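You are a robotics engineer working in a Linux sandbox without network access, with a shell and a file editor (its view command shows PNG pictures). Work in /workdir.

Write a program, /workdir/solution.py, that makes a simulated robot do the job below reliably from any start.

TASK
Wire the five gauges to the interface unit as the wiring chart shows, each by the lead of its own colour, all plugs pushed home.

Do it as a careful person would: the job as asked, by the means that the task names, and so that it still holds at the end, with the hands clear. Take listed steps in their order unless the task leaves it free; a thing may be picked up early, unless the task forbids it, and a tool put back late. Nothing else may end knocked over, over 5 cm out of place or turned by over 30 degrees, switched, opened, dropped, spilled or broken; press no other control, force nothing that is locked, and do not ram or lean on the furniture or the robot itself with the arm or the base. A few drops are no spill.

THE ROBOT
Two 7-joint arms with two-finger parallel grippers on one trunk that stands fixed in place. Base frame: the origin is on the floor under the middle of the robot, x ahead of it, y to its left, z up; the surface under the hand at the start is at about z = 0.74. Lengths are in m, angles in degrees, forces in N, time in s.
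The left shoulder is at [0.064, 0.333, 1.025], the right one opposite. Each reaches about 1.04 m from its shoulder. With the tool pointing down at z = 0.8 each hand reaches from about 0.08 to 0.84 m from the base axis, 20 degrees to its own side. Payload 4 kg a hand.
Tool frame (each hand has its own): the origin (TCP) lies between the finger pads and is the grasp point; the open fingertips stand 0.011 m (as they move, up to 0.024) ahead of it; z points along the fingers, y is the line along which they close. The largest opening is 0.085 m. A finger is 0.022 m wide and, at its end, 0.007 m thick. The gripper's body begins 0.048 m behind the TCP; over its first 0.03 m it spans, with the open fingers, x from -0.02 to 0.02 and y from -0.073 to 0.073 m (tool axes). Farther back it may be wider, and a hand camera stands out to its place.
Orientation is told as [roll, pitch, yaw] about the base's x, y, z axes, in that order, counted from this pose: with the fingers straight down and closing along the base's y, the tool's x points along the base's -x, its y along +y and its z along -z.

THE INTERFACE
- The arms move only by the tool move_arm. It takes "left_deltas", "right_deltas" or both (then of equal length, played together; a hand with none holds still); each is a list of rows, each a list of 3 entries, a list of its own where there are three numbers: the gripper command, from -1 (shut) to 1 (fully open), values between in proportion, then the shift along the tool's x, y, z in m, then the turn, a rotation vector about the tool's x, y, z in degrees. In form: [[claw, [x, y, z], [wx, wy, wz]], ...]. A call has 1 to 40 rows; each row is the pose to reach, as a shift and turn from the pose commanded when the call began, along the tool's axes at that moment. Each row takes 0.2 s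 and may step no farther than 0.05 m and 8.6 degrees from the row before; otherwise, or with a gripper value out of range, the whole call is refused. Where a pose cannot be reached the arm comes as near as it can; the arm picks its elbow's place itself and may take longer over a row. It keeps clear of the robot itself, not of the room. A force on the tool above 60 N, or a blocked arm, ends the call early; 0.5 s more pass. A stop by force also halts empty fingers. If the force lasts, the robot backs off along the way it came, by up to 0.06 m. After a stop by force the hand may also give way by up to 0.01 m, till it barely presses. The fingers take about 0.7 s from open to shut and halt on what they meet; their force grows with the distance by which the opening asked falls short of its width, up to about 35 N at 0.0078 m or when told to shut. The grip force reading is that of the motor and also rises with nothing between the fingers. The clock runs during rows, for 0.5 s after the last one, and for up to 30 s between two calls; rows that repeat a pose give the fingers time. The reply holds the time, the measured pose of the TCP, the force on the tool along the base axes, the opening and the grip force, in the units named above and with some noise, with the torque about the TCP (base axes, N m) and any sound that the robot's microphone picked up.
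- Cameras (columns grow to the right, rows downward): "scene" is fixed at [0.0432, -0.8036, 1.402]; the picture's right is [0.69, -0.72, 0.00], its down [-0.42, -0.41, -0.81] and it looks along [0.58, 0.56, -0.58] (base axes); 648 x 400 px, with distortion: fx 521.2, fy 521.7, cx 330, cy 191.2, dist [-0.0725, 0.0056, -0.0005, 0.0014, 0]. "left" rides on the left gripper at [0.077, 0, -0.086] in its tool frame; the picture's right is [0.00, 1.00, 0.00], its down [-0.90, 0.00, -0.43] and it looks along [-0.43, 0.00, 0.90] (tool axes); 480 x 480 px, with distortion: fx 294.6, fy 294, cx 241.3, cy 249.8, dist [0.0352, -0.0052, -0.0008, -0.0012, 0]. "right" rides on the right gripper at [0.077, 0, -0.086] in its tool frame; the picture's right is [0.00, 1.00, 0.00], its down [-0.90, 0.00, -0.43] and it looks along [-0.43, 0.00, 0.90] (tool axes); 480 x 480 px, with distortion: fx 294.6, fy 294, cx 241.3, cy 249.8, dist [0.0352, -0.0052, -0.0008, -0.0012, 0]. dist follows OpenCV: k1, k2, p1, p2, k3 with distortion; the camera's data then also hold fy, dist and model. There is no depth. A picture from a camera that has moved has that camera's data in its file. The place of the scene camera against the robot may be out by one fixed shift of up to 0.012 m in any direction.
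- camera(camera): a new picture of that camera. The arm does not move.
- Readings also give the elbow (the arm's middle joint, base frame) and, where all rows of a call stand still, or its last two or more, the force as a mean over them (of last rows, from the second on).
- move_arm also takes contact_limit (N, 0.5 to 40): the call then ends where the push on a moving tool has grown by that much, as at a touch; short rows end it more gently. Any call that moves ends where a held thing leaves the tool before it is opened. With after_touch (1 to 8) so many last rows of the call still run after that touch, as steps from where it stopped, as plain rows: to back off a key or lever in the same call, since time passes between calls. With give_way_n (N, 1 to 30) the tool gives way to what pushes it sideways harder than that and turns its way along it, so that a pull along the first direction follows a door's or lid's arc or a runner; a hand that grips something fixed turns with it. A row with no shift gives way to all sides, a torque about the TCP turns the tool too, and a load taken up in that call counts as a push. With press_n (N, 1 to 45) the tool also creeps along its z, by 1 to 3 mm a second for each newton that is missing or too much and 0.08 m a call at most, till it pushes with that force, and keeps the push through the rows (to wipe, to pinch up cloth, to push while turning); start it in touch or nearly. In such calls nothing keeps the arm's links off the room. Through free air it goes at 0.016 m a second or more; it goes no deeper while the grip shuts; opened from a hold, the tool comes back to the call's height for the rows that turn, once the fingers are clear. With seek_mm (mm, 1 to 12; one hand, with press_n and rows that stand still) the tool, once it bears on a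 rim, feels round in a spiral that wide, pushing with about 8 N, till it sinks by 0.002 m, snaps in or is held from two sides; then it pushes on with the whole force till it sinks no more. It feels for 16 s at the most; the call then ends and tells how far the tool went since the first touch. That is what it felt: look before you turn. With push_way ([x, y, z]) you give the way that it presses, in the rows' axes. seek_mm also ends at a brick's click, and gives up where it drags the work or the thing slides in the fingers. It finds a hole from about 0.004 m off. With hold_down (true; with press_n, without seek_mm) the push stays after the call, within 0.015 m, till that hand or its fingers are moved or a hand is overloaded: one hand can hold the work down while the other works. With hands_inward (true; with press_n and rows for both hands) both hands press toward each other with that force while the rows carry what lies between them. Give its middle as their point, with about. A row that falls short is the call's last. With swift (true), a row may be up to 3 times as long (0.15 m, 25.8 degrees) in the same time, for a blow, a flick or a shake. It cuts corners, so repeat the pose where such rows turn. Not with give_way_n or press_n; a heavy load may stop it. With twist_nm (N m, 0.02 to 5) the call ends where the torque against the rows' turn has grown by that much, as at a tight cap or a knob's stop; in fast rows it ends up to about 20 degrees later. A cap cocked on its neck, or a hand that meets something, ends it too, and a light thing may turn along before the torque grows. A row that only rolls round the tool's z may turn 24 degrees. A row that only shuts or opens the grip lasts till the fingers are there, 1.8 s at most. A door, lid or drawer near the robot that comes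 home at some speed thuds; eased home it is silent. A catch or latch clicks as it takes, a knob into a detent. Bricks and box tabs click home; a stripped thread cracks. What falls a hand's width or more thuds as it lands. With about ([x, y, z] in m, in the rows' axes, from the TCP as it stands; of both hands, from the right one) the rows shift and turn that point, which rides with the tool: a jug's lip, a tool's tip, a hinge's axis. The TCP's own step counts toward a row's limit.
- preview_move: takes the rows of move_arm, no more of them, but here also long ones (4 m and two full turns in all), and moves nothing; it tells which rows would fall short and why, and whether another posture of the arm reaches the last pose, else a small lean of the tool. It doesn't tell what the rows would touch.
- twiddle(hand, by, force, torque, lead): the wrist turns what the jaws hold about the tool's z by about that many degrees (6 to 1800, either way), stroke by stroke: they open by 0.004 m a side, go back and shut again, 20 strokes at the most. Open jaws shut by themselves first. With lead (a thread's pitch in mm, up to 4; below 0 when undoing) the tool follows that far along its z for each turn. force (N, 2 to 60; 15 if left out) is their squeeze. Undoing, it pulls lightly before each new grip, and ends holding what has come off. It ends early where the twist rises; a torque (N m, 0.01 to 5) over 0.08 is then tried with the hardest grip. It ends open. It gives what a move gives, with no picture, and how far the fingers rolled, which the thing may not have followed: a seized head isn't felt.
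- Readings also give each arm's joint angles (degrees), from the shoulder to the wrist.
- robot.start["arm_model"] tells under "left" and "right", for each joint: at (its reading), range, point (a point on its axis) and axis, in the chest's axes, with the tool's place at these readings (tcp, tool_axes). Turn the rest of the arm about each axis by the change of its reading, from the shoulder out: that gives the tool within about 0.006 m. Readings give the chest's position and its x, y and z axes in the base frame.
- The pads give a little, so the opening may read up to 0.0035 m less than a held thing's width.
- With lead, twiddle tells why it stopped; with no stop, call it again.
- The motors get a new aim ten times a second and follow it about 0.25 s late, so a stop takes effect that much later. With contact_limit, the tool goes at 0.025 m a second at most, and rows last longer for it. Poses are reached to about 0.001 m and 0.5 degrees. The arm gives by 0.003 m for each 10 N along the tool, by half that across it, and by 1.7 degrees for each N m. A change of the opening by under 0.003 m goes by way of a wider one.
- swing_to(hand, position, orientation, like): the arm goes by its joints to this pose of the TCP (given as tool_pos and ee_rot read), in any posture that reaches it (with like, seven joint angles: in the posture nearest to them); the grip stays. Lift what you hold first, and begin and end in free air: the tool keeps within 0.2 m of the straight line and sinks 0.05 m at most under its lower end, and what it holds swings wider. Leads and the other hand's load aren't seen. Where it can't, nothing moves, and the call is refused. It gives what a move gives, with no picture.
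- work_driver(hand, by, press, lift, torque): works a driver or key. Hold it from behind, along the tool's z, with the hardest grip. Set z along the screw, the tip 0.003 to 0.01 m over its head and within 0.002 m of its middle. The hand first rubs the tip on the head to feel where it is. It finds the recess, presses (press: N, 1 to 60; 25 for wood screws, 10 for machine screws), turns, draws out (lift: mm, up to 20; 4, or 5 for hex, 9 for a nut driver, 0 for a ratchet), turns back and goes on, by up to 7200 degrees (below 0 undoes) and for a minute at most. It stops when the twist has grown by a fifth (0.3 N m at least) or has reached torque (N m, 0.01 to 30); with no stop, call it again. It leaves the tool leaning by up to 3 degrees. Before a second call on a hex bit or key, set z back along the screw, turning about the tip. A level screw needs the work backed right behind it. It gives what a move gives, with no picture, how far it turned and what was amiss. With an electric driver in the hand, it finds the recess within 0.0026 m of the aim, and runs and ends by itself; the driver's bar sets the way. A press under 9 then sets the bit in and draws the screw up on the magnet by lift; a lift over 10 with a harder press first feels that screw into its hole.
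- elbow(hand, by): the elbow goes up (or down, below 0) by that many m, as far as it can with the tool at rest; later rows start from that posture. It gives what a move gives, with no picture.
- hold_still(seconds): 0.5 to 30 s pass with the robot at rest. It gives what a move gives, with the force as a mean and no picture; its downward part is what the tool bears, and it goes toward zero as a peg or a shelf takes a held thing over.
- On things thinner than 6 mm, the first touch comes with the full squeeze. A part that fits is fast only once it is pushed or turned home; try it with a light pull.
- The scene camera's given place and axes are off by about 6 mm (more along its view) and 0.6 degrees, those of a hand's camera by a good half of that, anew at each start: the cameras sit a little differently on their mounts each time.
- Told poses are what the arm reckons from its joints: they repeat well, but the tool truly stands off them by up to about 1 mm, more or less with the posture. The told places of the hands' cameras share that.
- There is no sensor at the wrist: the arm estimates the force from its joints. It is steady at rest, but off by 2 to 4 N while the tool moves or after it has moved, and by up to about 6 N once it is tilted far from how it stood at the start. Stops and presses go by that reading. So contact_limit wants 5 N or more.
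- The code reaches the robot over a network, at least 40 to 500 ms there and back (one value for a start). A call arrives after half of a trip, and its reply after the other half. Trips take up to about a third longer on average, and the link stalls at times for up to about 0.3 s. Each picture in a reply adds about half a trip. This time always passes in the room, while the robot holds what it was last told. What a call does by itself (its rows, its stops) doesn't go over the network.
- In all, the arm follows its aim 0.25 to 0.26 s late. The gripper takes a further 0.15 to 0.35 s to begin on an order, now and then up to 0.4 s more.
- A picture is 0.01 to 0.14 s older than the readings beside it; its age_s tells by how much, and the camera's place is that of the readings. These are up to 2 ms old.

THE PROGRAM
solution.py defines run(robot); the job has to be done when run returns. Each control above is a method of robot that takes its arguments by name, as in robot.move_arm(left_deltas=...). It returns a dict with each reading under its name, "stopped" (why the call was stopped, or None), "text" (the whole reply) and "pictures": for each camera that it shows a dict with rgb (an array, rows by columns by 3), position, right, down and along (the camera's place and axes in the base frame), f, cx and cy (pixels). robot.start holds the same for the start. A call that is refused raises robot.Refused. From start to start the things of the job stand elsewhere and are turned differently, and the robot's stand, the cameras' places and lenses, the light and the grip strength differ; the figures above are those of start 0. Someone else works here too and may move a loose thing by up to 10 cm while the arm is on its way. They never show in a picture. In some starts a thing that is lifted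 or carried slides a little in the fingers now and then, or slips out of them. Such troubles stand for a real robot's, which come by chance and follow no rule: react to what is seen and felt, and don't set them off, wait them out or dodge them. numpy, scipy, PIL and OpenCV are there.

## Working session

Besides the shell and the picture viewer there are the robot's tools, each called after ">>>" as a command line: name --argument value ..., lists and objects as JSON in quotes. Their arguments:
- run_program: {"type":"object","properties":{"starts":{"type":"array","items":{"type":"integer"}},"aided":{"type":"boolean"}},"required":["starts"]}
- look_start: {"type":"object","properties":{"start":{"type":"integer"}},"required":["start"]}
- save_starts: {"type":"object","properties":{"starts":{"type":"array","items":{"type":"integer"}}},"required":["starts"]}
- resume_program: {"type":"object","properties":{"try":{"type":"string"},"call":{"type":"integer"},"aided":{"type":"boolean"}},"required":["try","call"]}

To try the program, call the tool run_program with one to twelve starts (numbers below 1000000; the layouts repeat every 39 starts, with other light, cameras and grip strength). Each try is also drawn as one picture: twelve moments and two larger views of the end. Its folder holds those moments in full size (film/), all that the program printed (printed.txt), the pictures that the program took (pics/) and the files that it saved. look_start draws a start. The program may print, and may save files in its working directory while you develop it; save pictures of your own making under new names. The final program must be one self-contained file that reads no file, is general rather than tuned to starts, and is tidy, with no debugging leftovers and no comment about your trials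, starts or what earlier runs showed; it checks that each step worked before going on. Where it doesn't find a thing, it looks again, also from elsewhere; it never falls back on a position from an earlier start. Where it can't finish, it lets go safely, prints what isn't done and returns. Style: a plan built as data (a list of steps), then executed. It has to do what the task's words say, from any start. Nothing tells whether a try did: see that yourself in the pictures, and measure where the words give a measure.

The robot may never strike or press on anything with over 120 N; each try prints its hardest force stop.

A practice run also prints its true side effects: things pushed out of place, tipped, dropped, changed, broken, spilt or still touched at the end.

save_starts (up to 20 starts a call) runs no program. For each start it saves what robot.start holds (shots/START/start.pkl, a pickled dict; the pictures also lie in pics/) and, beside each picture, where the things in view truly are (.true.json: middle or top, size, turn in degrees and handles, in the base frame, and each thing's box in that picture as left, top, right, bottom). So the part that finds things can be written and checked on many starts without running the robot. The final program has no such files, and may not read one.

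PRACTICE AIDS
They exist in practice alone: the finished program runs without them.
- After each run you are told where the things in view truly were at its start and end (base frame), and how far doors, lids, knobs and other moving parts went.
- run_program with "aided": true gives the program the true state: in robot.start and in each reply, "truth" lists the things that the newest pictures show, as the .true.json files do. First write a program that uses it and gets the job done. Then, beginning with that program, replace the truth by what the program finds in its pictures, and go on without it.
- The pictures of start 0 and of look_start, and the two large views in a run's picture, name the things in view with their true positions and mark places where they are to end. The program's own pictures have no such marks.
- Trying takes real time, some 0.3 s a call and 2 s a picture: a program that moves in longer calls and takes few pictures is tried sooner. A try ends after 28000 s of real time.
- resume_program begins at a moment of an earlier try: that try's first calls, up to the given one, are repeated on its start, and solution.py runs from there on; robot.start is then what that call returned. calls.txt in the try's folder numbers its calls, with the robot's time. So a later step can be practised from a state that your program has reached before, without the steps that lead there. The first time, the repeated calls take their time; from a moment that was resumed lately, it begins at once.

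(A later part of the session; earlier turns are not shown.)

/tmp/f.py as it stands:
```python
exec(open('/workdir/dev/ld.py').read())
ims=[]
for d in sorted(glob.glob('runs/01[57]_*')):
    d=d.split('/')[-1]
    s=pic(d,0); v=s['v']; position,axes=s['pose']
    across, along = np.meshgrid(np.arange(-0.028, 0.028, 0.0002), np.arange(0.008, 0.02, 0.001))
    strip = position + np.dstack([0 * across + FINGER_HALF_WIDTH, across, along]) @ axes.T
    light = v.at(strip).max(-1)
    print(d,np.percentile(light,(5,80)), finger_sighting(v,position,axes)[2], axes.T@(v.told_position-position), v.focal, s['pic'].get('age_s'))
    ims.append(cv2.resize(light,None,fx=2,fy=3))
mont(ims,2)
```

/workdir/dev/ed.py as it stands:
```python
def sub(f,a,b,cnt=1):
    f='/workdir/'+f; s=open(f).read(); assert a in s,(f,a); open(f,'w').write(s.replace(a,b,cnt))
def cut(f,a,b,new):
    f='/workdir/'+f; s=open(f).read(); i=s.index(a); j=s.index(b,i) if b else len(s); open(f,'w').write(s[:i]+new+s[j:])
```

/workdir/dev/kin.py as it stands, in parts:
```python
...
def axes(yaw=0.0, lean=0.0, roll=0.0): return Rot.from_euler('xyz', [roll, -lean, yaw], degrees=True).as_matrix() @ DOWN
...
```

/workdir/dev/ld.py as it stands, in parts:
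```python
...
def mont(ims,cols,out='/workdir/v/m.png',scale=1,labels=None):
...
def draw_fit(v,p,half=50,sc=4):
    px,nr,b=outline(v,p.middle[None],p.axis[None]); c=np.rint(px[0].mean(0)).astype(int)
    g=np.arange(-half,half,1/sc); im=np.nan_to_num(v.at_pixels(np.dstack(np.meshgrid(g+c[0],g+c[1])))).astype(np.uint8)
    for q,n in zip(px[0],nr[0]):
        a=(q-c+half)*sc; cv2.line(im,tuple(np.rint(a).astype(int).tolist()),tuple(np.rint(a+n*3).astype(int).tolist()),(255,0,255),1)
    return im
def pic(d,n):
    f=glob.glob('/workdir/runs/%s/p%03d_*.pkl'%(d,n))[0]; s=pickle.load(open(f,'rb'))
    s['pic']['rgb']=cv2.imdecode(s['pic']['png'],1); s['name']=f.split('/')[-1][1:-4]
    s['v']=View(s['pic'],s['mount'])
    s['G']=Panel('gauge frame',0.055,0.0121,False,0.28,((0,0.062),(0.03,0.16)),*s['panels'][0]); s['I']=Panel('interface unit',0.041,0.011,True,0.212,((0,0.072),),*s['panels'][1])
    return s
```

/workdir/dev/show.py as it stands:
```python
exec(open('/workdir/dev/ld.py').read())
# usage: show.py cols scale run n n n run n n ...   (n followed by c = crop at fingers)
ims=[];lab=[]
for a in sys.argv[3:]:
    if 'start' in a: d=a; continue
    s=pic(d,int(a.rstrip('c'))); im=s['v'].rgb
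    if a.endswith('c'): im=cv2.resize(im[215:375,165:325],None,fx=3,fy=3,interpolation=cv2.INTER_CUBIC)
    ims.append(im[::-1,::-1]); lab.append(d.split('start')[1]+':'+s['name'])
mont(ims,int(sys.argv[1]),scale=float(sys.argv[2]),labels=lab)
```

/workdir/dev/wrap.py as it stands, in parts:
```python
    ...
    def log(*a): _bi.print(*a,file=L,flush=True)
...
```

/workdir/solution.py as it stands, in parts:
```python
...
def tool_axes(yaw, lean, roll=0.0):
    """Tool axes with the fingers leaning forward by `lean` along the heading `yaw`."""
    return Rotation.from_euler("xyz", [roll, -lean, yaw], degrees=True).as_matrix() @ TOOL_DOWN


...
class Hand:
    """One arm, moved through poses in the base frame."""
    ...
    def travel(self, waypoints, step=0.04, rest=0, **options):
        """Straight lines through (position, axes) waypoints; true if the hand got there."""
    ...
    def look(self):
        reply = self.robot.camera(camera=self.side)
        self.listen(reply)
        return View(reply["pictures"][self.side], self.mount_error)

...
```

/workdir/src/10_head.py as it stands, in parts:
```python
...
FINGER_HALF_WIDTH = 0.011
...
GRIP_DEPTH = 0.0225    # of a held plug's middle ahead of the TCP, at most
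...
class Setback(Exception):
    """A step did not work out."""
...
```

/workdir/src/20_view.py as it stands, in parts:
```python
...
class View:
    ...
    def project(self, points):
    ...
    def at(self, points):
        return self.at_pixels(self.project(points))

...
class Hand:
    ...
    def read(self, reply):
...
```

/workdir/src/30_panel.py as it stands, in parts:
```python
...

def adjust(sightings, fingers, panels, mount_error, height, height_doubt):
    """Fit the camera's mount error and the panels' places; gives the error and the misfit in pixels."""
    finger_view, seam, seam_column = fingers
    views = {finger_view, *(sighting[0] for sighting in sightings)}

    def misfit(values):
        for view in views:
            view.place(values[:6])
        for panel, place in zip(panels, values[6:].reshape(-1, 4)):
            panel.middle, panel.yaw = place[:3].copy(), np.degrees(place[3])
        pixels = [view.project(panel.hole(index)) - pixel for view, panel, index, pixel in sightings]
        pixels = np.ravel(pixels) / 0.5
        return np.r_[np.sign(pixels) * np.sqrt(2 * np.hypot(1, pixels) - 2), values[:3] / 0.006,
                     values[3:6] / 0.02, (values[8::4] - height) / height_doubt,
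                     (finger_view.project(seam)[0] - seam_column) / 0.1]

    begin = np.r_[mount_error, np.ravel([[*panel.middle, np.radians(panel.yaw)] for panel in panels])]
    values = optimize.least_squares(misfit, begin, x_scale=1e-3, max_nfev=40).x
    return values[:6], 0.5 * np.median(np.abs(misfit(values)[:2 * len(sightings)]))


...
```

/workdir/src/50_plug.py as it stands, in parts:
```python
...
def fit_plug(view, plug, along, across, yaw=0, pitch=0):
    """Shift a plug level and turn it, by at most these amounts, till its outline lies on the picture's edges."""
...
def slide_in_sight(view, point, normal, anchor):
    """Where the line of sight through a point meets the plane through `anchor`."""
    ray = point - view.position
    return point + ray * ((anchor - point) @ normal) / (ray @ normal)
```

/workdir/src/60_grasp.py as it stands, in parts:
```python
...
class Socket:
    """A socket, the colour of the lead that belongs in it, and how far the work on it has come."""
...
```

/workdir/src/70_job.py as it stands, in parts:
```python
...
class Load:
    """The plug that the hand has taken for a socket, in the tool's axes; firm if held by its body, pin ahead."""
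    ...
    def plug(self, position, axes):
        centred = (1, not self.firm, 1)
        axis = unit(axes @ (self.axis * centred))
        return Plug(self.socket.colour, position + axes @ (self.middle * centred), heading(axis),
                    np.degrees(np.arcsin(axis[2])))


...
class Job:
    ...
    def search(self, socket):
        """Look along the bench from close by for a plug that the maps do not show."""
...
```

View /workdir/v/m.png

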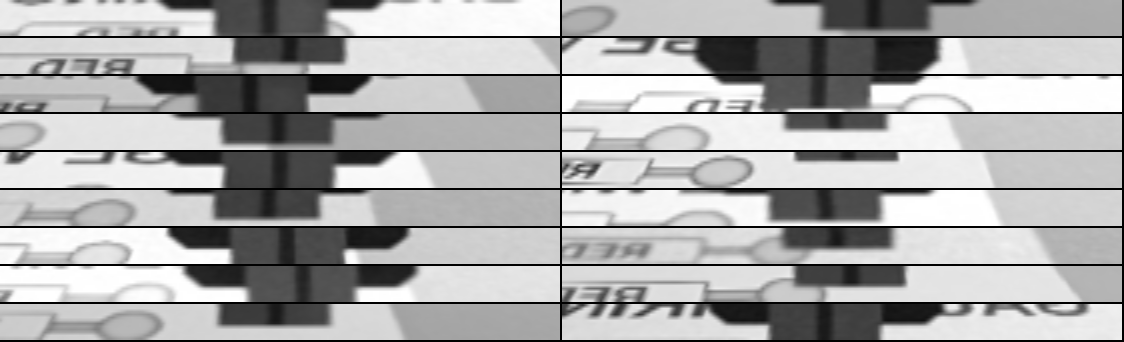

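```bash
cd /workdir && python3 - <<'E'
exec(open('dev/ed.py').read())
cut('src/30_panel.py',"    across, along = np.meshgrid(np.arange(-0.028","def adjust",'''    across, along = np.meshgrid(np.arange(-0.028, 0.028, 0.0002), np.arange(-0.012, 0.034, 0.001))
    strip = position + np.dstack([0 * across + FINGER_HALF_WIDTH, across, along]) @ axes.T
    light = view.at(strip).max(-1)
    dark = ndimage.binary_opening(light < np.percentile(light, (10, 85)).mean(), np.ones((3, 40)))
    if not dark.any():
        raise Setback("the fingers were not seen")
    tips = np.median(dark[dark.any(1)][-10:], 0)
    seam = position + axes @ (FINGER_HALF_WIDTH, 0, 0.014)
    offset = across.min() + 0.0001 * np.convolve(tips, tips).argmax()
    return view, seam, view.project(seam + offset * axes[:, 1])[0]


''')
E
python3 /tmp/f.py | awk '{print $1,$5,$4}' | tr '\n' ';'; sed -n '/^#95 /,/^#130 /p' runs/017_start4/log.txt | cut -c1-230 | grep -v 'face\|map_bench\|follow_p' | sed 's/ J .*//'
```

```text
015_start14 238.55884213750616 249.9656];015_start25 ] 203.;015_start3 243.69037669549962 228.2926];015_start32 235.68767157617265 230.9852];015_start5 234.5114375437068 205.9492];015_start9 ] 255.;017_start1 239.08344562528202 228.0633];017_start10 239.49261652229112 243.8953];017_start11 243.30898087506267 241.907];017_start13 242.15877595361417 234.9375];017_start15 237.32506043176494 213.5312];017_start16 ] 249.416;017_start17 241.80833693806832 249.1906];017_start18 238.2299465700477 227.3184];017_start2 244.89670385602065 254.5625];017_start4 242.43156026964846 227.7781];017_start6 ] 211.;017_start7 237.24739598038065 232.1602];#95 PIC 32 map_closely 
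  > fit_plug green[ 0.5862 -0.4224  0.7459] y-22.0 p0.0 s0.37
  > plan_grasp GRASP[ 0.5788 -0.4194  0.7666] y-22 w0.024 e[ 0. -6. 15.] body1 rev0 c1.46
#96 approach t=152.6 [0.5639, -0.4205, 0.9271] [-0.1, -15.1, -21.8] F [1.0, 0.3, 2.2] o 0.0245  
#97 approach t=154.0 [0.5786, -0.4188, 0.8259] [-0.1, -14.9, -21.7] F [2.5, 1.1, 2.7] o 0.0245  
#98 PIC 33 approach 
      TRUE green plug [0.587, -0.423, 0.747] -22.0 90 in hand [11.2 -0.7 78.7]
  > fit_plug green[ 0.5874 -0.4228  0.7459] y-22.2 p0.0 s0.39
#99 close_on t=155.4 [0.5773, -0.4255, 0.8167] [-0.1, -14.9, -22.2] F [2.5, 1.6, 3.2] o 0.0  
#100 close_on t=158.6 [0.5784, -0.4255, 0.7821] [0.0, -14.9, -22.2] F [2.8, 1.6, 4.4] o 0.0  
#101 close_on t=159.8 [0.5799, -0.42, 0.7814] [-0.1, -14.9, -22.2] F [0.2, -0.7, 1.8] o 0.0  
#102 close_on t=161.2 [0.5798, -0.42, 0.7815] [-0.1, -14.8, -22.1] F [0.5, -0.9, 1.4] o 0.024  
#103 close_on t=162.7 [0.5806, -0.4194, 0.7796] [0.0, -14.8, -22.2] F [1.5, 1.0, 2.5] o 0.024 stopped in row 4 (right hand): the force on the tool changed by as much as was asked; the commanded pose now l 
#104 close_on t=163.5 [0.5801, -0.4198, 0.7805] [-0.1, -14.8, -22.1] F [2.1, 1.4, 1.3] o 0.024  
#105 close_on t=164.9 [0.5802, -0.4197, 0.7806] [-0.1, -14.8, -22.1] F [2.4, 1.5, 1.5] o 0.0  
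  !! take the fingers closed on nothing
PRINT take green plug in socket 2 of the gauge frame - the fingers closed on nothing
#106 let_go t=166.3 [0.58, -0.4198, 0.7806] [-0.1, -14.8, -22.1] F [2.6, 1.1, 1.5] o 0.01  
#107 rise t=167.7 [0.5694, -0.4199, 0.9381] [-0.1, -14.9, -22.1] F [3.8, 0.8, 1.5] o 0.01  
  > plan []
  > inspect ([(gI, -0.4), (wI, -0.7)], array([ 0.6588, -0.495 ,  0.7728]), -0.9, 2, 0)
  > inspect ([], array([ 0.6583, -0.2337,  0.7731]), 0.4, 2, 0)
  > survey [(rG, array([ 0.536, -0.214]), -6, 0.0), (rI, array([ 0.53 , -0.266]), -6, 0.0), (gG, array([ 0.594, -0.412]), -12, 0.1), (bG, array([ 0.578, -0.562]), -24, 0.0), (bI, array([ 0.558, -0.61 ]), -24, 0.0), (yG, array([ 0.
  > plan [gG, rI, wG, yG, bG, yI, rG, bI]
== take gG
#116 map_closely t=182.7 [0.6435, -0.4128, 0.9404] [0.0, -3.9, 0.0] F [0.6, 0.9, 2.1] o 0.0848  
#117 PIC 38 map_closely 
  > fit_plug green[ 0.5926 -0.4131  0.7459] y-12.6 p0.0 s0.37
  > plan_grasp GRASP[ 0.5848 -0.4114  0.7666] y-13 w0.024 e[0. 0. 0.] body1 rev0 c0.68
#118 approach t=185.0 [0.5696, -0.4114, 0.9265] [0.1, -15.2, -12.4] F [2.1, 1.0, 0.5] o 0.0235  
#119 approach t=186.4 [0.5844, -0.4112, 0.8266] [0.1, -15.1, -12.4] F [1.7, 1.0, 1.8] o 0.0235  
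#120 PIC 39 approach 
      TRUE green plug [0.594, -0.413, 0.747] -12.0 90 in hand [11.3  0.2 79.4]
  > fit_plug green[ 0.5939 -0.4126  0.7459] y-10.9 p0.0 s0.38
#121 close_on t=187.8 [0.5863, -0.4107, 0.8167] [0.1, -15.1, -10.9] F [1.2, 1.4, 2.7] o 0.0235  
#122 close_on t=192.0 [0.5857, -0.4107, 0.7669] [0.1, -15.0, -10.9] F [1.6, 1.8, 2.6] o 0.0235  
#123 close_on t=193.2 [0.5867, -0.4112, 0.7669] [0.1, -15.1, -10.9] F [1.5, 1.8, 2.3] o 0.014  
#124 PIC 40 sight_load 
      TRUE green plug [0.594, -0.413, 0.747] -11.0 90 in hand [-2.1 -0.4 21.2]
  > fit_plug green[ 0.5949 -0.4131  0.7458] y-10.9 p-0.1 s0.37
  > sight_load (array([-2.7,  0.1, 22.7]), 15.1)
#125 carry t=198.7 [0.6131, -0.1792, 0.8346] [0.2, -15.4, 0.1] F [0.9, 1.0, 1.9] o 0.014  pop
#126 PIC 41 sight_load 
      TRUE green plug [0.621, -0.18, 0.815] 0.0 91 in hand [-2.4 -0.9 21. ]
  > fit_plug green[ 0.622  -0.1792  0.8139] y0.1 p0.8 s0.40
  > sight_load (array([-2.5, -0. , 22.5]), 14.5)
#127 insert t=201.0 [0.6172, -0.1796, 0.7942] [-0.1, -14.8, 0.2] F [1.2, 1.7, 3.2] o 0.014  
#128 push t=203.4 [0.6307, -0.1789, 0.7938] [-0.2, -14.5, 0.2] F [-3.6, 1.1, 2.7] o 0.014  
#129 push t=204.6 [0.6323, -0.1788, 0.7938] [-0.3, -14.3, 0.2] F [-7.2, 0.6, 4.1] o 0.014  
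#130 push t=205.8 [0.6335, -0.1788, 0.794] [-0.3, -14.1, 0.2] F [-11.4, -0.2, 5.0] o 0.014  
```

```bash
cd /workdir && python3 dev/show.py 3 0.9 017_start4 32 33 38 017_start11 24 25 30
```

```text
(no output)
```

View /workdir/v/m.png

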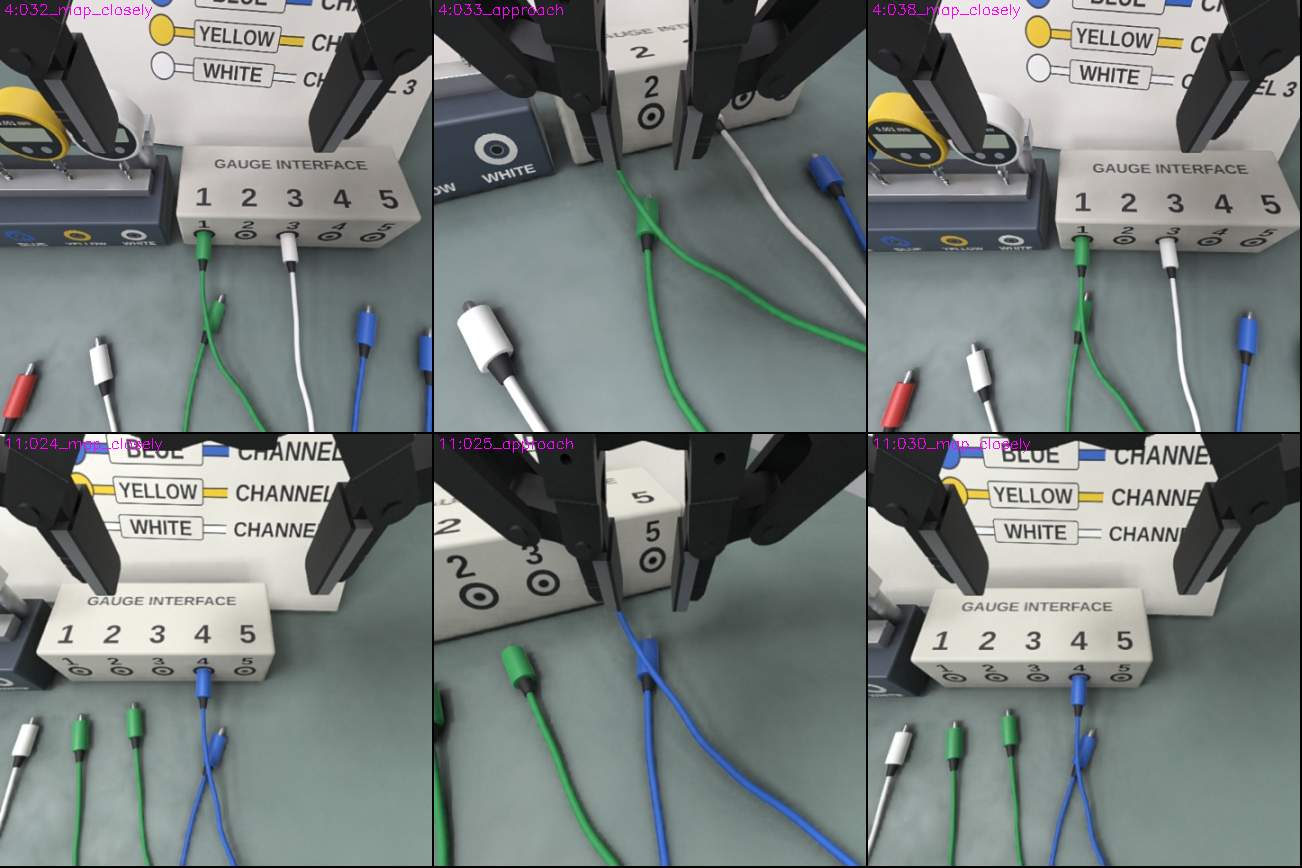

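```bash
cd /workdir && python3 dev/show.py 4 0.75 017_start16 72 73 017_start17 98 101 017_start4 114 117 017_start18 88 89; for a in "16 240 250" "18 287 297"; do set -- $a; sed -n "/^#$2 /,/^#$3 /p" runs/017_start$1/log.txt | cut -c1-150 | sed 's/ J .*//'; done
```

```text
#240 PIC 72 map_closely 
  > fit_plug green[ 0.6299 -0.3921  0.7458] y16.8 p0.0 s0.41
  > plan_grasp GRASP[ 0.5879 -0.4037  0.7665] y-4 w0.022 e[0. 0. 0.] body0 rev0 c6.83
#241 approach t=452.6 [0.5722, -0.4035, 0.9266] [-0.1, -15.2, -4.2] F [-0.1, 0.6, 1.0] o 0.0217  
#242 approach t=454.3 [0.5879, -0.4027, 0.8268] [0.0, -15.1, -4.1] F [0.5, 0.3, 0.6] o 0.0217  
#243 close_on t=455.7 [0.5883, -0.4033, 0.8165] [0.0, -15.1, -4.2] F [-0.5, 0.6, 1.0] o 0.0217  
#244 close_on t=460.1 [0.588, -0.4033, 0.7664] [0.0, -15.1, -4.1] F [-0.2, 0.7, 1.2] o 0.0217  
#245 close_on t=461.4 [0.5883, -0.4042, 0.7666] [0.0, -15.1, -4.2] F [1.1, -0.3, 0.4] o 0.003  
  !! carry the plug has to be laid down and taken anew
PRINT carry green plug in socket 2 of the gauge frame - the plug has to be laid down and taken anew
  > free_place [ 0.5769 -0.1032  0.7458]
#246 set_aside t=469.9 [0.5342, -0.1024, 0.8344] [-0.2, -14.9, -20.9] F [-0.7, -1.6, 0.5] o 0.003  pop
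#247 set_aside t=475.5 [0.5346, -0.1023, 0.7682] [-0.2, -14.9, -20.9] F [0.7, -1.0, 2.3] o 0.003  
#248 let_go t=477.2 [0.5347, -0.1023, 0.7682] [-0.2, -14.9, -20.9] F [-0.3, -0.1, 1.2] o 0.0133  
#249 rise t=479.0 [0.5241, -0.1029, 0.9396] [-0.1, -15.0, -21.0] F [0.3, -0.2, -0.5] o 0.0133  
  > plan []
#250 face t=482.0 [0.6242, -0.4564, 0.9418] [-0.2, -29.9, 0.7] F [0.1, -0.5, 0.6] o 0.0851  thud
#287 PIC 88 map_closely 
  > fit_plug green[ 0.6936 -0.3728  0.7461] y-30.8 p0.0 s0.28
  > plan_grasp GRASP[ 0.6271 -0.3373  0.7668] y-26 w0.016 e[0. 0. 0.] body0 rev0 c3.02
#288 approach t=463.2 [0.6118, -0.3379, 0.9264] [0.0, -15.2, -25.9] F [0.8, -0.1, 0.2] o 0.0159  
#289 approach t=465.3 [0.6272, -0.3373, 0.828] [0.0, -15.0, -25.7] F [-1.4, 0.7, -0.6] o 0.0165  
#290 close_on t=466.5 [0.6265, -0.3377, 0.8177] [0.0, -15.0, -25.7] F [-0.4, -0.9, 1.7] o 0.0165  
#291 close_on t=470.7 [0.6273, -0.3372, 0.7677] [0.0, -14.9, -25.7] F [-0.3, -0.1, 1.4] o 0.0159  
#292 close_on t=472.1 [0.6273, -0.3373, 0.7677] [0.0, -14.9, -25.7] F [-0.1, -0.3, 1.2] o 0.0024  
  !! carry the plug has to be laid down and taken anew
PRINT carry green plug in socket 2 of the gauge frame - the plug has to be laid down and taken anew
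  > free_place [ 0.5998 -0.2194  0.7461]
#293 set_aside t=477.8 [0.5295, -0.2277, 0.8357] [-0.4, -15.6, 5.1] F [10.6, -9.4, -2.1] o 0.0024  
#294 set_aside t=483.4 [0.5304, -0.2279, 0.7727] [-0.6, -15.8, 5.1] F [2.0, -2.4, 0.9] o 0.0021 stopped in row 24 (right hand): the force on the tool 
#295 let_go t=485.1 [0.5312, -0.2279, 0.7735] [-0.9, -15.9, 5.4] F [0.8, -1.3, 2.2] o 0.0129  
#296 rise t=486.8 [0.5194, -0.2271, 0.9382] [-0.2, -15.6, 5.0] F [-0.1, 0.5, -0.9] o 0.0123  
  > plan []
#297 face t=489.2 [0.6831, -0.4488, 0.9413] [0.3, -29.7, -0.3] F [-1.1, 0.7, 0.7] o 0.0849  
```

View /workdir/v/m.png

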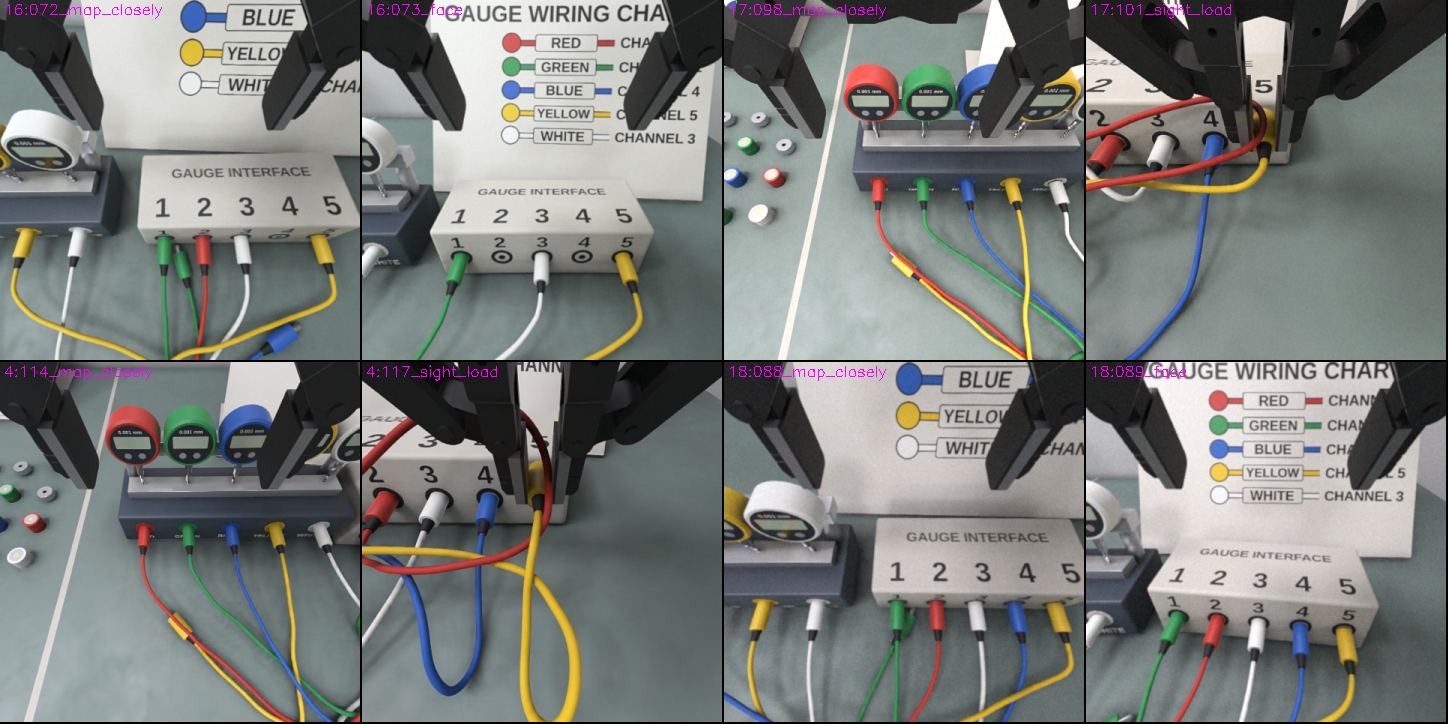

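```bash
cd /workdir && ls shots | tr '\n' ' '; ls shots/2/pics; python3 - <<'E'
exec(open('/workdir/dev/ld.py').read())
ims=[np.array(Image.open('shots/%d/pics/000_scene.png'%n).convert('RGB')) for n in (2,7,13,16)]
mont(ims,2,labels=[2,7,13,16])
E
```

```text
0 1 10 11 12 13 14 15 16 17 18 19 2 20 21 22 23 24 25 26 27 28 29 3 30 31 32 33 34 35 36 37 38 4 5 6 7 8 9 000_left.json
000_left.png
000_left.true.json
000_right.json
000_right.png
000_right.true.json
000_scene.json
000_scene.png
000_scene.true.json
```

View /workdir/v/m.png

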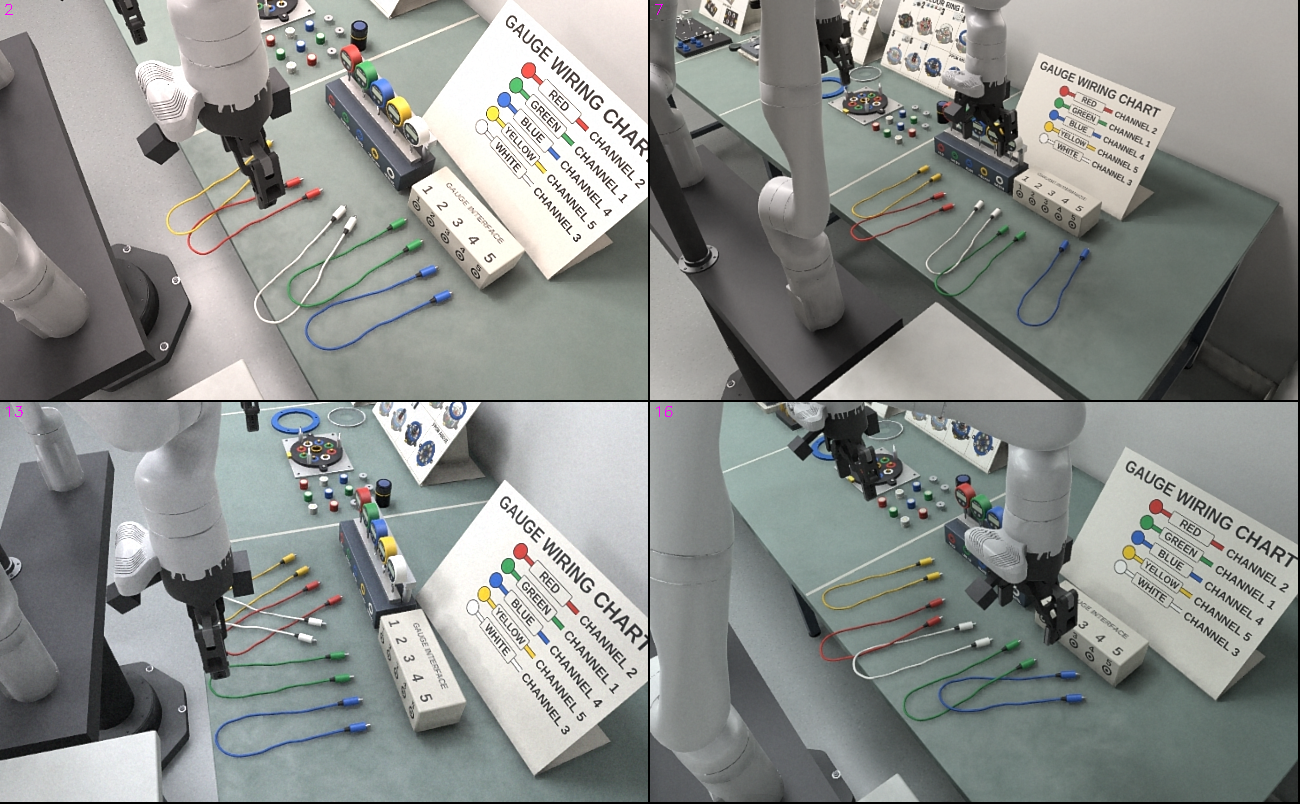

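```bash
cd /workdir && for s in 16 18; do grep -E '> (survey|plan) ' runs/017_start$s/log.txt | head -7 | sed 's/array//g; s/[()]//g; s/  */ /g' | cut -c1-400; done; ls runs/017_start16 | grep -E 'p0(1|2)' | tr '\n' ' '; python3 dev/show.py 4 0.75 017_start16 21 22 017_start18 21 22
```

```text
 > plan []
 > survey [rG, [ 0.529, -0.181], -12, 0.0, rI, [ 0.495, -0.221], -6, 0.6, gG, [ 0.577, -0.369], -12, 0.0, gI, [ 0.569, -0.419], -6, 0.3, bG, [ 0.611, -0.487], -36, 0.0, bI, [ 0.583, -0.529], -36, 0.0, yG, [ 0.585, -0.061], -12, 0.0, yI, [ 0.571, -0.111], -12, 0.0, wG, [ 0.537, -0.269], -18, 0.0, wI, [ 0.537, -0.325], -18, 0.1]
 > plan [gI, rI, wG, bG, wI, yG, bI, yI, gG, rG]
 > survey [rG, [ 0.529, -0.181], -12, 0.1, rI, [ 0.495, -0.221], -6, 0.6, gG, [ 0.587, -0.367], -30, 0.0, bG, [ 0.611, -0.489], -36, 0.0, bI, [ 0.583, -0.531], -36, 0.0, yG, [ 0.585, -0.063], -18, 0.0, yI, [ 0.571, -0.111], -12, 0.0, wG, [ 0.539, -0.273], -30, 0.0, wI, [ 0.537, -0.323], -12, 1.0]
 > plan [rI, bG, wI, wG, yG, bI, yI, rG, gG]
 > survey [rG, [ 0.531, -0.175], 18, 0.1, gG, [ 0.587, -0.367], -24, 0.1, bG, [ 0.611, -0.487], -36, 0.0, bI, [ 0.583, -0.531], -36, 0.0, yG, [ 0.585, -0.063], -18, 0.0, yI, [ 0.571, -0.111], -12, 0.0, wG, [ 0.539, -0.273], -18, 0.0, wI, [ 0.537, -0.323], -18, 0.9]
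 > plan [bG, wI, wG, yG, bI, yI, rG, gG]
 > plan []
 > survey [rG, [ 0.658, -0.163], -12, 0.0, rI, [ 0.654, -0.213], -12, 0.0, gG, [ 0.624, -0.369], -12, 0.0, gI, [ 0.616, -0.421], -12, 0.0, bG, [ 0.64 , -0.501], -6, 0.0, bI, [ 0.64 , -0.551], -6, 0.1, yG, [ 0.59 , -0.063], -24, 0.0, yI, [ 0.57 , -0.111], -24, 0.5, wG, [ 0.632, -0.265], -36, 0.0, wI, [ 0.598, -0.305], -36, 0.0]
 > plan [gI, wI, rI, wG, yG, rG, bG, bI, yI, gG]
 > survey [rG, [ 0.658, -0.161], -12, 0.0, rI, [ 0.654, -0.211], -12, 0.0, gG, [ 0.642, -0.369], -36, 0.0, bG, [ 0.642, -0.499], -6, 0.0, bI, [ 0.64 , -0.551], -6, 0.0, yG, [ 0.59 , -0.063], -24, 0.0, yI, [ 0.57 , -0.111], -24, 0.5, wG, [ 0.632, -0.267], -36, 0.0, wI, [ 0.598, -0.305], -36, 0.3]
 > plan [wI, rI, wG, yG, rG, bG, bI, yI, gG]
 > survey [rG, [ 0.66 , -0.161], -12, 0.0, rI, [ 0.654, -0.213], -12, 0.0, gG, [ 0.65 , -0.369], -36, 0.0, bG, [ 0.642, -0.499], -6, 0.0, bI, [ 0.64 , -0.551], -6, 0.1, yG, [ 0.59 , -0.065], -30, 0.0, yI, [ 0.57 , -0.113], -30, 0.6, wG, [ 0.638, -0.263], 12, 0.0]
 > plan [rI, wG, yG, rG, bG, bI, yI, gG]
p010_face.pkl p011_face.pkl p012_face.pkl p013_face.pkl p014_map_bench.pkl p015_map_bench.pkl p016_map_closely.pkl p017_approach.pkl p018_sight_load.pkl p019_sight_load.pkl p020_face.pkl p021_face.pkl p022_map_bench.pkl p023_map_bench.pkl p024_map_closely.pkl p025_approach.pkl p026_sight_load.pkl p027_sight_load.pkl p028_face.pkl p029_face.pkl 
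```

View /workdir/v/m.png

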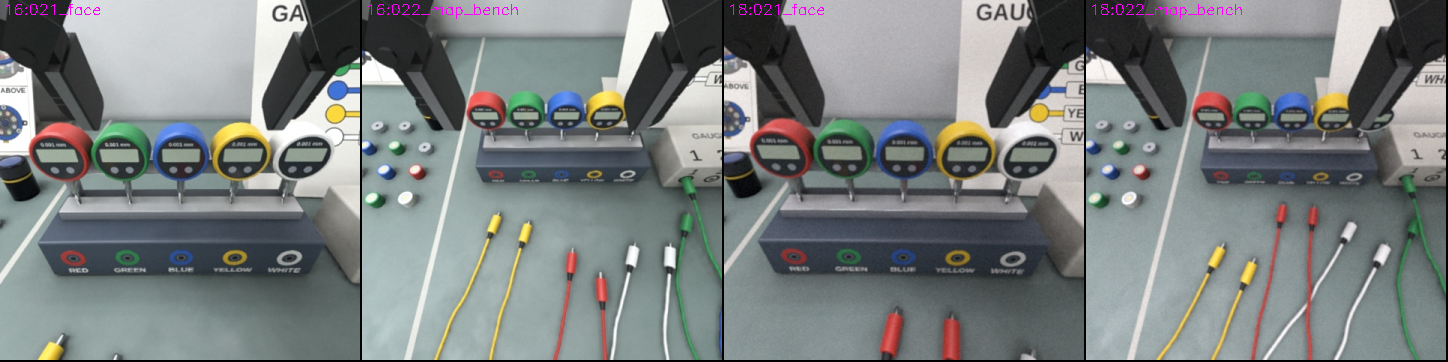

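```bash
cd /workdir && sed -n "/^#341 /,/^#346 /p" runs/017_start17/log.txt | cut -c1-150 | sed 's/ J .*//'; sed -n '343,346p' runs/017_start17/calls.txt | cut -c1-100
cat > dev/exp.py <<'E'


def run(robot):
    np.set_printoptions(precision=4,suppress=True)
    r=robot.move_arm(right_deltas=[[-1,[0,0,0],[0,0,0]]]); r=dict(r); r['pictures']=robot.camera(camera='right')['pictures']
    class P:
        start=r
        def __getattr__(s,n): return getattr(robot,n)
    h=Hand(P(),'right'); h.width=0
    ax=tool_axes(0,15); z=0.835
    ok=h.travel([([*h.aim[:2],z],h.aim_axes),([0.6,-0.63,z],ax)],step=0.005,contact_limit=6)
    print(ok,h.position,h.force,h.pops,h.stopped)
    h.look()
    for k in range(12):
        h.travel([(h.aim+(0,-0.004,0),h.aim_axes)],rest=2,touching=True); print(h.position[1],h.force,h.pops)
        if h.pops: break
E
cat src/*.py dev/exp.py > solution.py
```

```text
#341 close_on t=539.2 [0.6154, -0.1997, 0.7818] [0.2, -15.2, 50.3] F [1.8, 1.3, 0.3] o 0.0239  
#342 close_on t=541.1 [0.6153, -0.1995, 0.7663] [0.2, -15.2, 50.3] F [2.0, 0.6, 0.1] o 0.0239  
#343 close_on t=542.3 [0.6153, -0.1995, 0.7663] [0.2, -15.2, 50.3] F [1.7, 0.7, 0.3] o 0.014  
#344 PIC 100 sight_load 
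      TRUE yellow plug [0.621, -0.193, 0.747] 51.0 90 in hand [-3.3 -0.3 20.9]
  > fit_plug yellow[ 0.6209 -0.1927  0.7453] y50.4 p0.6 s0.43
  > sight_load (array([-2.7, -0.2, 22.6]), 14.6)
#345 carry t=549.8 [0.6636, -0.6364, 0.8346] [-0.2, -14.5, 3.2] F [-0.9, 1.8, -1.0] o 0.014  pop
#346 PIC 101 sight_load 
343 542.3 s move_arm
344 542.3 s camera
345 549.8 s move_arm
346 549.8 s camera
```

>>> resume_program --try "017_start17" --call 344

```text
start 17: the program ran to its end; ended at 568 s after 17 calls; force stops 0; side effects: wg yellow lead b is still touched; wg red lead is still touched; picture: runs/018_start17/film.png
truly, at the start (base frame, m): yellow lead middle [0.502, -0.097, 0.743]; yellow plug middle [0.636, -0.14, 0.747], turned -118.0 degrees; yellow plug middle [0.612, -0.185, 0.747], turned -118.0 degrees; red lead middle [0.426, -0.337, 0.742]; red plug middle [0.563, -0.302, 0.747], turned -86.0 degrees; red plug middle [0.566, -0.353, 0.747], turned -86.0 degrees; white lead middle [0.42, -0.446, 0.742]; white plug middle [0.562, -0.399, 0.747], turned -76.0 degrees; white plug middle [0.55, -0.456, 0.747], turned -80.0 degrees; green lead middle [0.465, -0.537, 0.743]; green plug middle [0.596, -0.499, 0.747], turned -78.0 degrees; green plug middle [0.609, -0.55, 0.747], turned -89.0 degrees; blue lead middle [0.507, -0.622, 0.743]; blue plug middle [0.644, -0.593, 0.747], turned -88.0 degrees; blue plug middle [0.646, -0.645, 0.747], turned -88.0 degrees; white lamp module middle [0.679, -0.015, 0.75], turned 90.0 degrees
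truly, at the end (base frame, m): yellow lead middle [0.562, -0.406, 0.78]; yellow plug middle [0.7, -0.327, 0.774], turned -89.0 degrees; yellow plug middle [0.618, -0.409, 0.816], turned -60.0 degrees; red lead middle [0.629, -0.37, 0.787]; red plug middle [0.699, -0.168, 0.775], turned -70.0 degrees; red plug middle [0.688, -0.512, 0.774], turned -88.0 degrees; white lead middle [0.589, -0.452, 0.77]; white plug middle [0.699, -0.382, 0.773], turned -89.0 degrees; green lead middle [0.608, -0.382, 0.776]; green plug middle [0.7, -0.217, 0.774], turned -88.0 degrees; green plug middle [0.686, -0.471, 0.774], turned -88.0 degrees; blue lead middle [0.596, -0.447, 0.768]; blue plug middle [0.7, -0.272, 0.774], turned -89.0 degrees; interface unit middle [0.746, -0.55, 0.776], turned -87.0 degrees; gauge frame middle [0.756, -0.272, 0.819], turned -90.0 degrees; wiring chart middle [0.94, -0.525, 0.873], turned -95.0 degrees
False [ 0.6096 -0.3721  0.8353] [ 1.2  0.7 -1.1] 0 stopped in row 11 (right hand): the force on the tool changed by as much as was asked; the commanded pose now lies on the row's line, as far along as the tool got
-0.3744 [ 0.8  3.9 -0.7] 0
-0.3773 [ 1.8  5.1 -1.1] 0
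-0.3808 [ 2.3  6.  -1.4] 0
-0.3839 [ 2.9  7.4 -2.2] 0
-0.388 [ 2.1  8.1 -1.5] 0
-0.3911 [ 3.  9. -2.] 0
-0.3941 [ 2.9  9.4 -2.3] 0
-0.3975 [ 2.8 10.8 -2.9] 0
-0.4008 [ 3.6 10.8 -3.4] 0
-0.4058 [ 3.8 10.1 -3.1] 0
-0.4098 [ 3.6  9.8 -3.6] 0
-0.4133 [ 3.4 11.2 -2.5] 0
```

```bash
cd /workdir && for s in 1 6; do sed -n "/^#41 /,/^#49 /p" runs/017_start$s/log.txt | cut -c1-130 | sed 's/ J .*//' | grep -v approach; done; grep -h -A14 'plan_grasp.* e\[40' runs/01[67]*/log.txt | grep -c .; python3 - <<'E'
import re,glob
for f in sorted(glob.glob('/workdir/runs/01[67]*/log.txt')):
    for blk in open(f).read().split('== ')[1:]:
        m=re.search(r'plan_grasp.* e\[(40.*?)\].* c([\d.]+)',blk)
        if m: print(f.split('/')[-2],blk[:7],re.search(r'PIC (\d+)',blk)[1],m[1],m[2],re.findall(r'PRINT.* - (.*)',blk),'pop' in blk)
E
```

```text
#41 PIC 16 map_closely 
  > fit_plug green[ 0.6501 -0.4986  0.7461] y4.6 p0.0 s0.39
  > plan_grasp GRASP[ 0.6422 -0.4992  0.7668] y5 w0.024 e[0. 0. 0.] body1 rev0 c0.00
      TRUE green plug [0.65, -0.498, 0.747] 4.0 90 in hand [12.7 -0.  78. ]
  > fit_plug green[ 0.6501 -0.4986  0.7461] y4.1 p0.0 s0.35
#45 close_on t=91.7 [0.6424, -0.4986, 0.8169] [-0.1, -14.9, 4.2] F [3.0, -1.4, 0.3] o 0.0244  
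#46 close_on t=96.1 [0.6424, -0.4987, 0.7662] [-0.1, -15.0, 4.2] F [1.3, -1.1, 2.0] o 0.0244  
#47 close_on t=97.8 [0.6423, -0.4987, 0.7665] [-0.1, -15.0, 4.2] F [0.5, -2.3, 2.1] o 0.0139  
#48 PIC 18 sight_load 
      TRUE green plug [0.65, -0.498, 0.747] 4.0 90 in hand [-2.4  0.2 20.8]
  > fit_plug green[ 0.6582 -0.4976  0.7456] y4.2 p22.3 s0.35
  > sight_load (array([-10. ,  -0.2,  24.4]), -7.3)
  !! carry the plug has to be laid down and taken anew
PRINT carry green plug in socket 2 of the gauge frame - the plug has to be laid down and taken anew
  > free_place [ 0.6324 -0.2353  0.7461]
#49 set_aside t=106.2 [0.6172, -0.235, 0.8349] [0.0, -15.1, -0.2] F [2.6, -4.2, 1.0] o 0.0139  
#41 PIC 16 map_closely 
  > fit_plug green[ 0.6668 -0.3988  0.7457] y0.8 p0.0 s0.40
  > plan_grasp GRASP[ 0.6588 -0.3989  0.7664] y1 w0.024 e[0. 0. 0.] body1 rev0 c0.00
      TRUE green plug [0.667, -0.397, 0.747] 1.0 90 in hand [12.9  1.6 78.8]
  > fit_plug green[ 0.6669 -0.3981  0.7457] y1.0 p0.0 s0.35
#45 close_on t=75.2 [0.6589, -0.3979, 0.8164] [-0.1, -14.9, 1.2] F [-2.4, -0.4, -1.4] o 0.0245  
#46 close_on t=79.4 [0.6589, -0.398, 0.7663] [-0.1, -14.9, 1.2] F [-1.5, 1.4, 0.2] o 0.0245  
#47 close_on t=80.7 [0.6589, -0.398, 0.7662] [-0.1, -14.9, 1.2] F [-1.5, 1.6, 0.4] o 0.0139  
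#48 PIC 18 sight_load 
      TRUE green plug [0.667, -0.397, 0.747] 1.0 90 in hand [-2.9  0.9 20.6]
  > fit_plug green[ 0.6762 -0.3976  0.7456] y1.2 p26.9 s0.35
  > sight_load (array([-11.2,  -0. ,  24.7]), -12.0)
  !! carry the plug has to be laid down and taken anew
PRINT carry green plug in socket 2 of the gauge frame - the plug has to be laid down and taken anew
  > free_place [ 0.6161 -0.1292  0.7457]
#49 set_aside t=88.4 [0.5993, -0.1283, 0.835] [-0.1, -15.0, 0.3] F [-1.5, -1.5, -2.3] o 0.0139  
479
016_start32 take gG 37 40. -0.  1. 1.00 [] False
016_start32 take gI 61 40. -0.  1. 1.49 [] False
016_start32 take rG 69 40. -3.  1. 0.98 [] False
016_start32 take bI 77 40. -3.  1. 1.13 [] False
017_start1 take rG 47 40. -0.  1. 1.01 [] False
017_start10 take yI 95 40. 18.  1. 2.36 [] False
017_start11 take rG 49 40. -0.  1. 1.60 [] False
017_start11 take gG 65 40. -0.  1. 1.12 [] False
017_start11 take bI 97 40. -0.  1. 1.06 [] False
017_start11 take yG 141 40. -0.  1. 0.76 [] False
017_start15 take gG 32 40. -0.  1. 0.70 [] False
017_start15 take rI 40 40. -0.  1. 0.95 [] False
017_start15 take rG 73 40. -0.  1. 0.94 [] False
017_start16 take wI 40 40.  3.  1. 1.62 [] False
017_start16 take yI 64 40. -0.  1. 2.38 [] False
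017_start16 take bI 78 40. 15.  1. 2.59 [] False
017_start16 take rG 95 40. -0.  1. 1.56 [] False
017_start17 take rI 32 40.  3.  1. 1.10 [] False
017_start17 take rG 56 40.  6.  1. 1.83 [] False
017_start18 take yI 80 40. -0.  1. 1.01 [] False
017_start2 take rI 33 40. -0.  1. 0.74 [] False
017_start2 take gG 42 40. -0.  1. 1.49 [] False
017_start2 take yI 100 40. -0.  1. 0.83 [] False
017_start4 take rI 52 40. -9.  1. 3.56 ['the fingers closed on nothing'] False
017_start4 take wG 66 40.  3.  1. 1.20 [] False
017_start4 take yI 163 40. -0.  1. 1.02 ['the plug has to be laid down and taken anew'] False
017_start6 take wI 31 40. -0.  1. 0.74 [] False
017_start6 take gG 47 40. -0.  1. 0.86 ['the plug has to be laid down and taken anew'] False
017_start6 take yI 102 40. -0.  1. 0.98 [] False
017_start7 take rG 50 40. -0.  1. 0.86 [] False
```

```bash
cd /workdir && cat > /tmp/f.py <<'E'
exec(open('/workdir/dev/ld.py').read())
ims=[];lab=[]
for d,n in (('017_start1',18),('017_start6',18),('017_start2',19),('017_start10',18)):
    s=pic(d,n); v=s['v']; position,axes=s['pose']; c,mid,ax=s['held']
    p=Load(Socket(c,None,0),mid,ax,True).plug(position,axes)
    p.middle=slide_in_sight(v,p.middle,axes[:,2],position+GRIP_DEPTH*axes[:,2])
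    for al,pi in ((0.011,28),(0.004,8)):
        q=fit_plug(v,p,al,0.0015,pitch=pi); ims.append(draw_fit(v,q,50,3)); lab.append('%.0f %.2f'%(q.pitch,q.score))
mont(ims,4,labels=lab)
E
python3 /tmp/f.py
```

```text
(no output)
```

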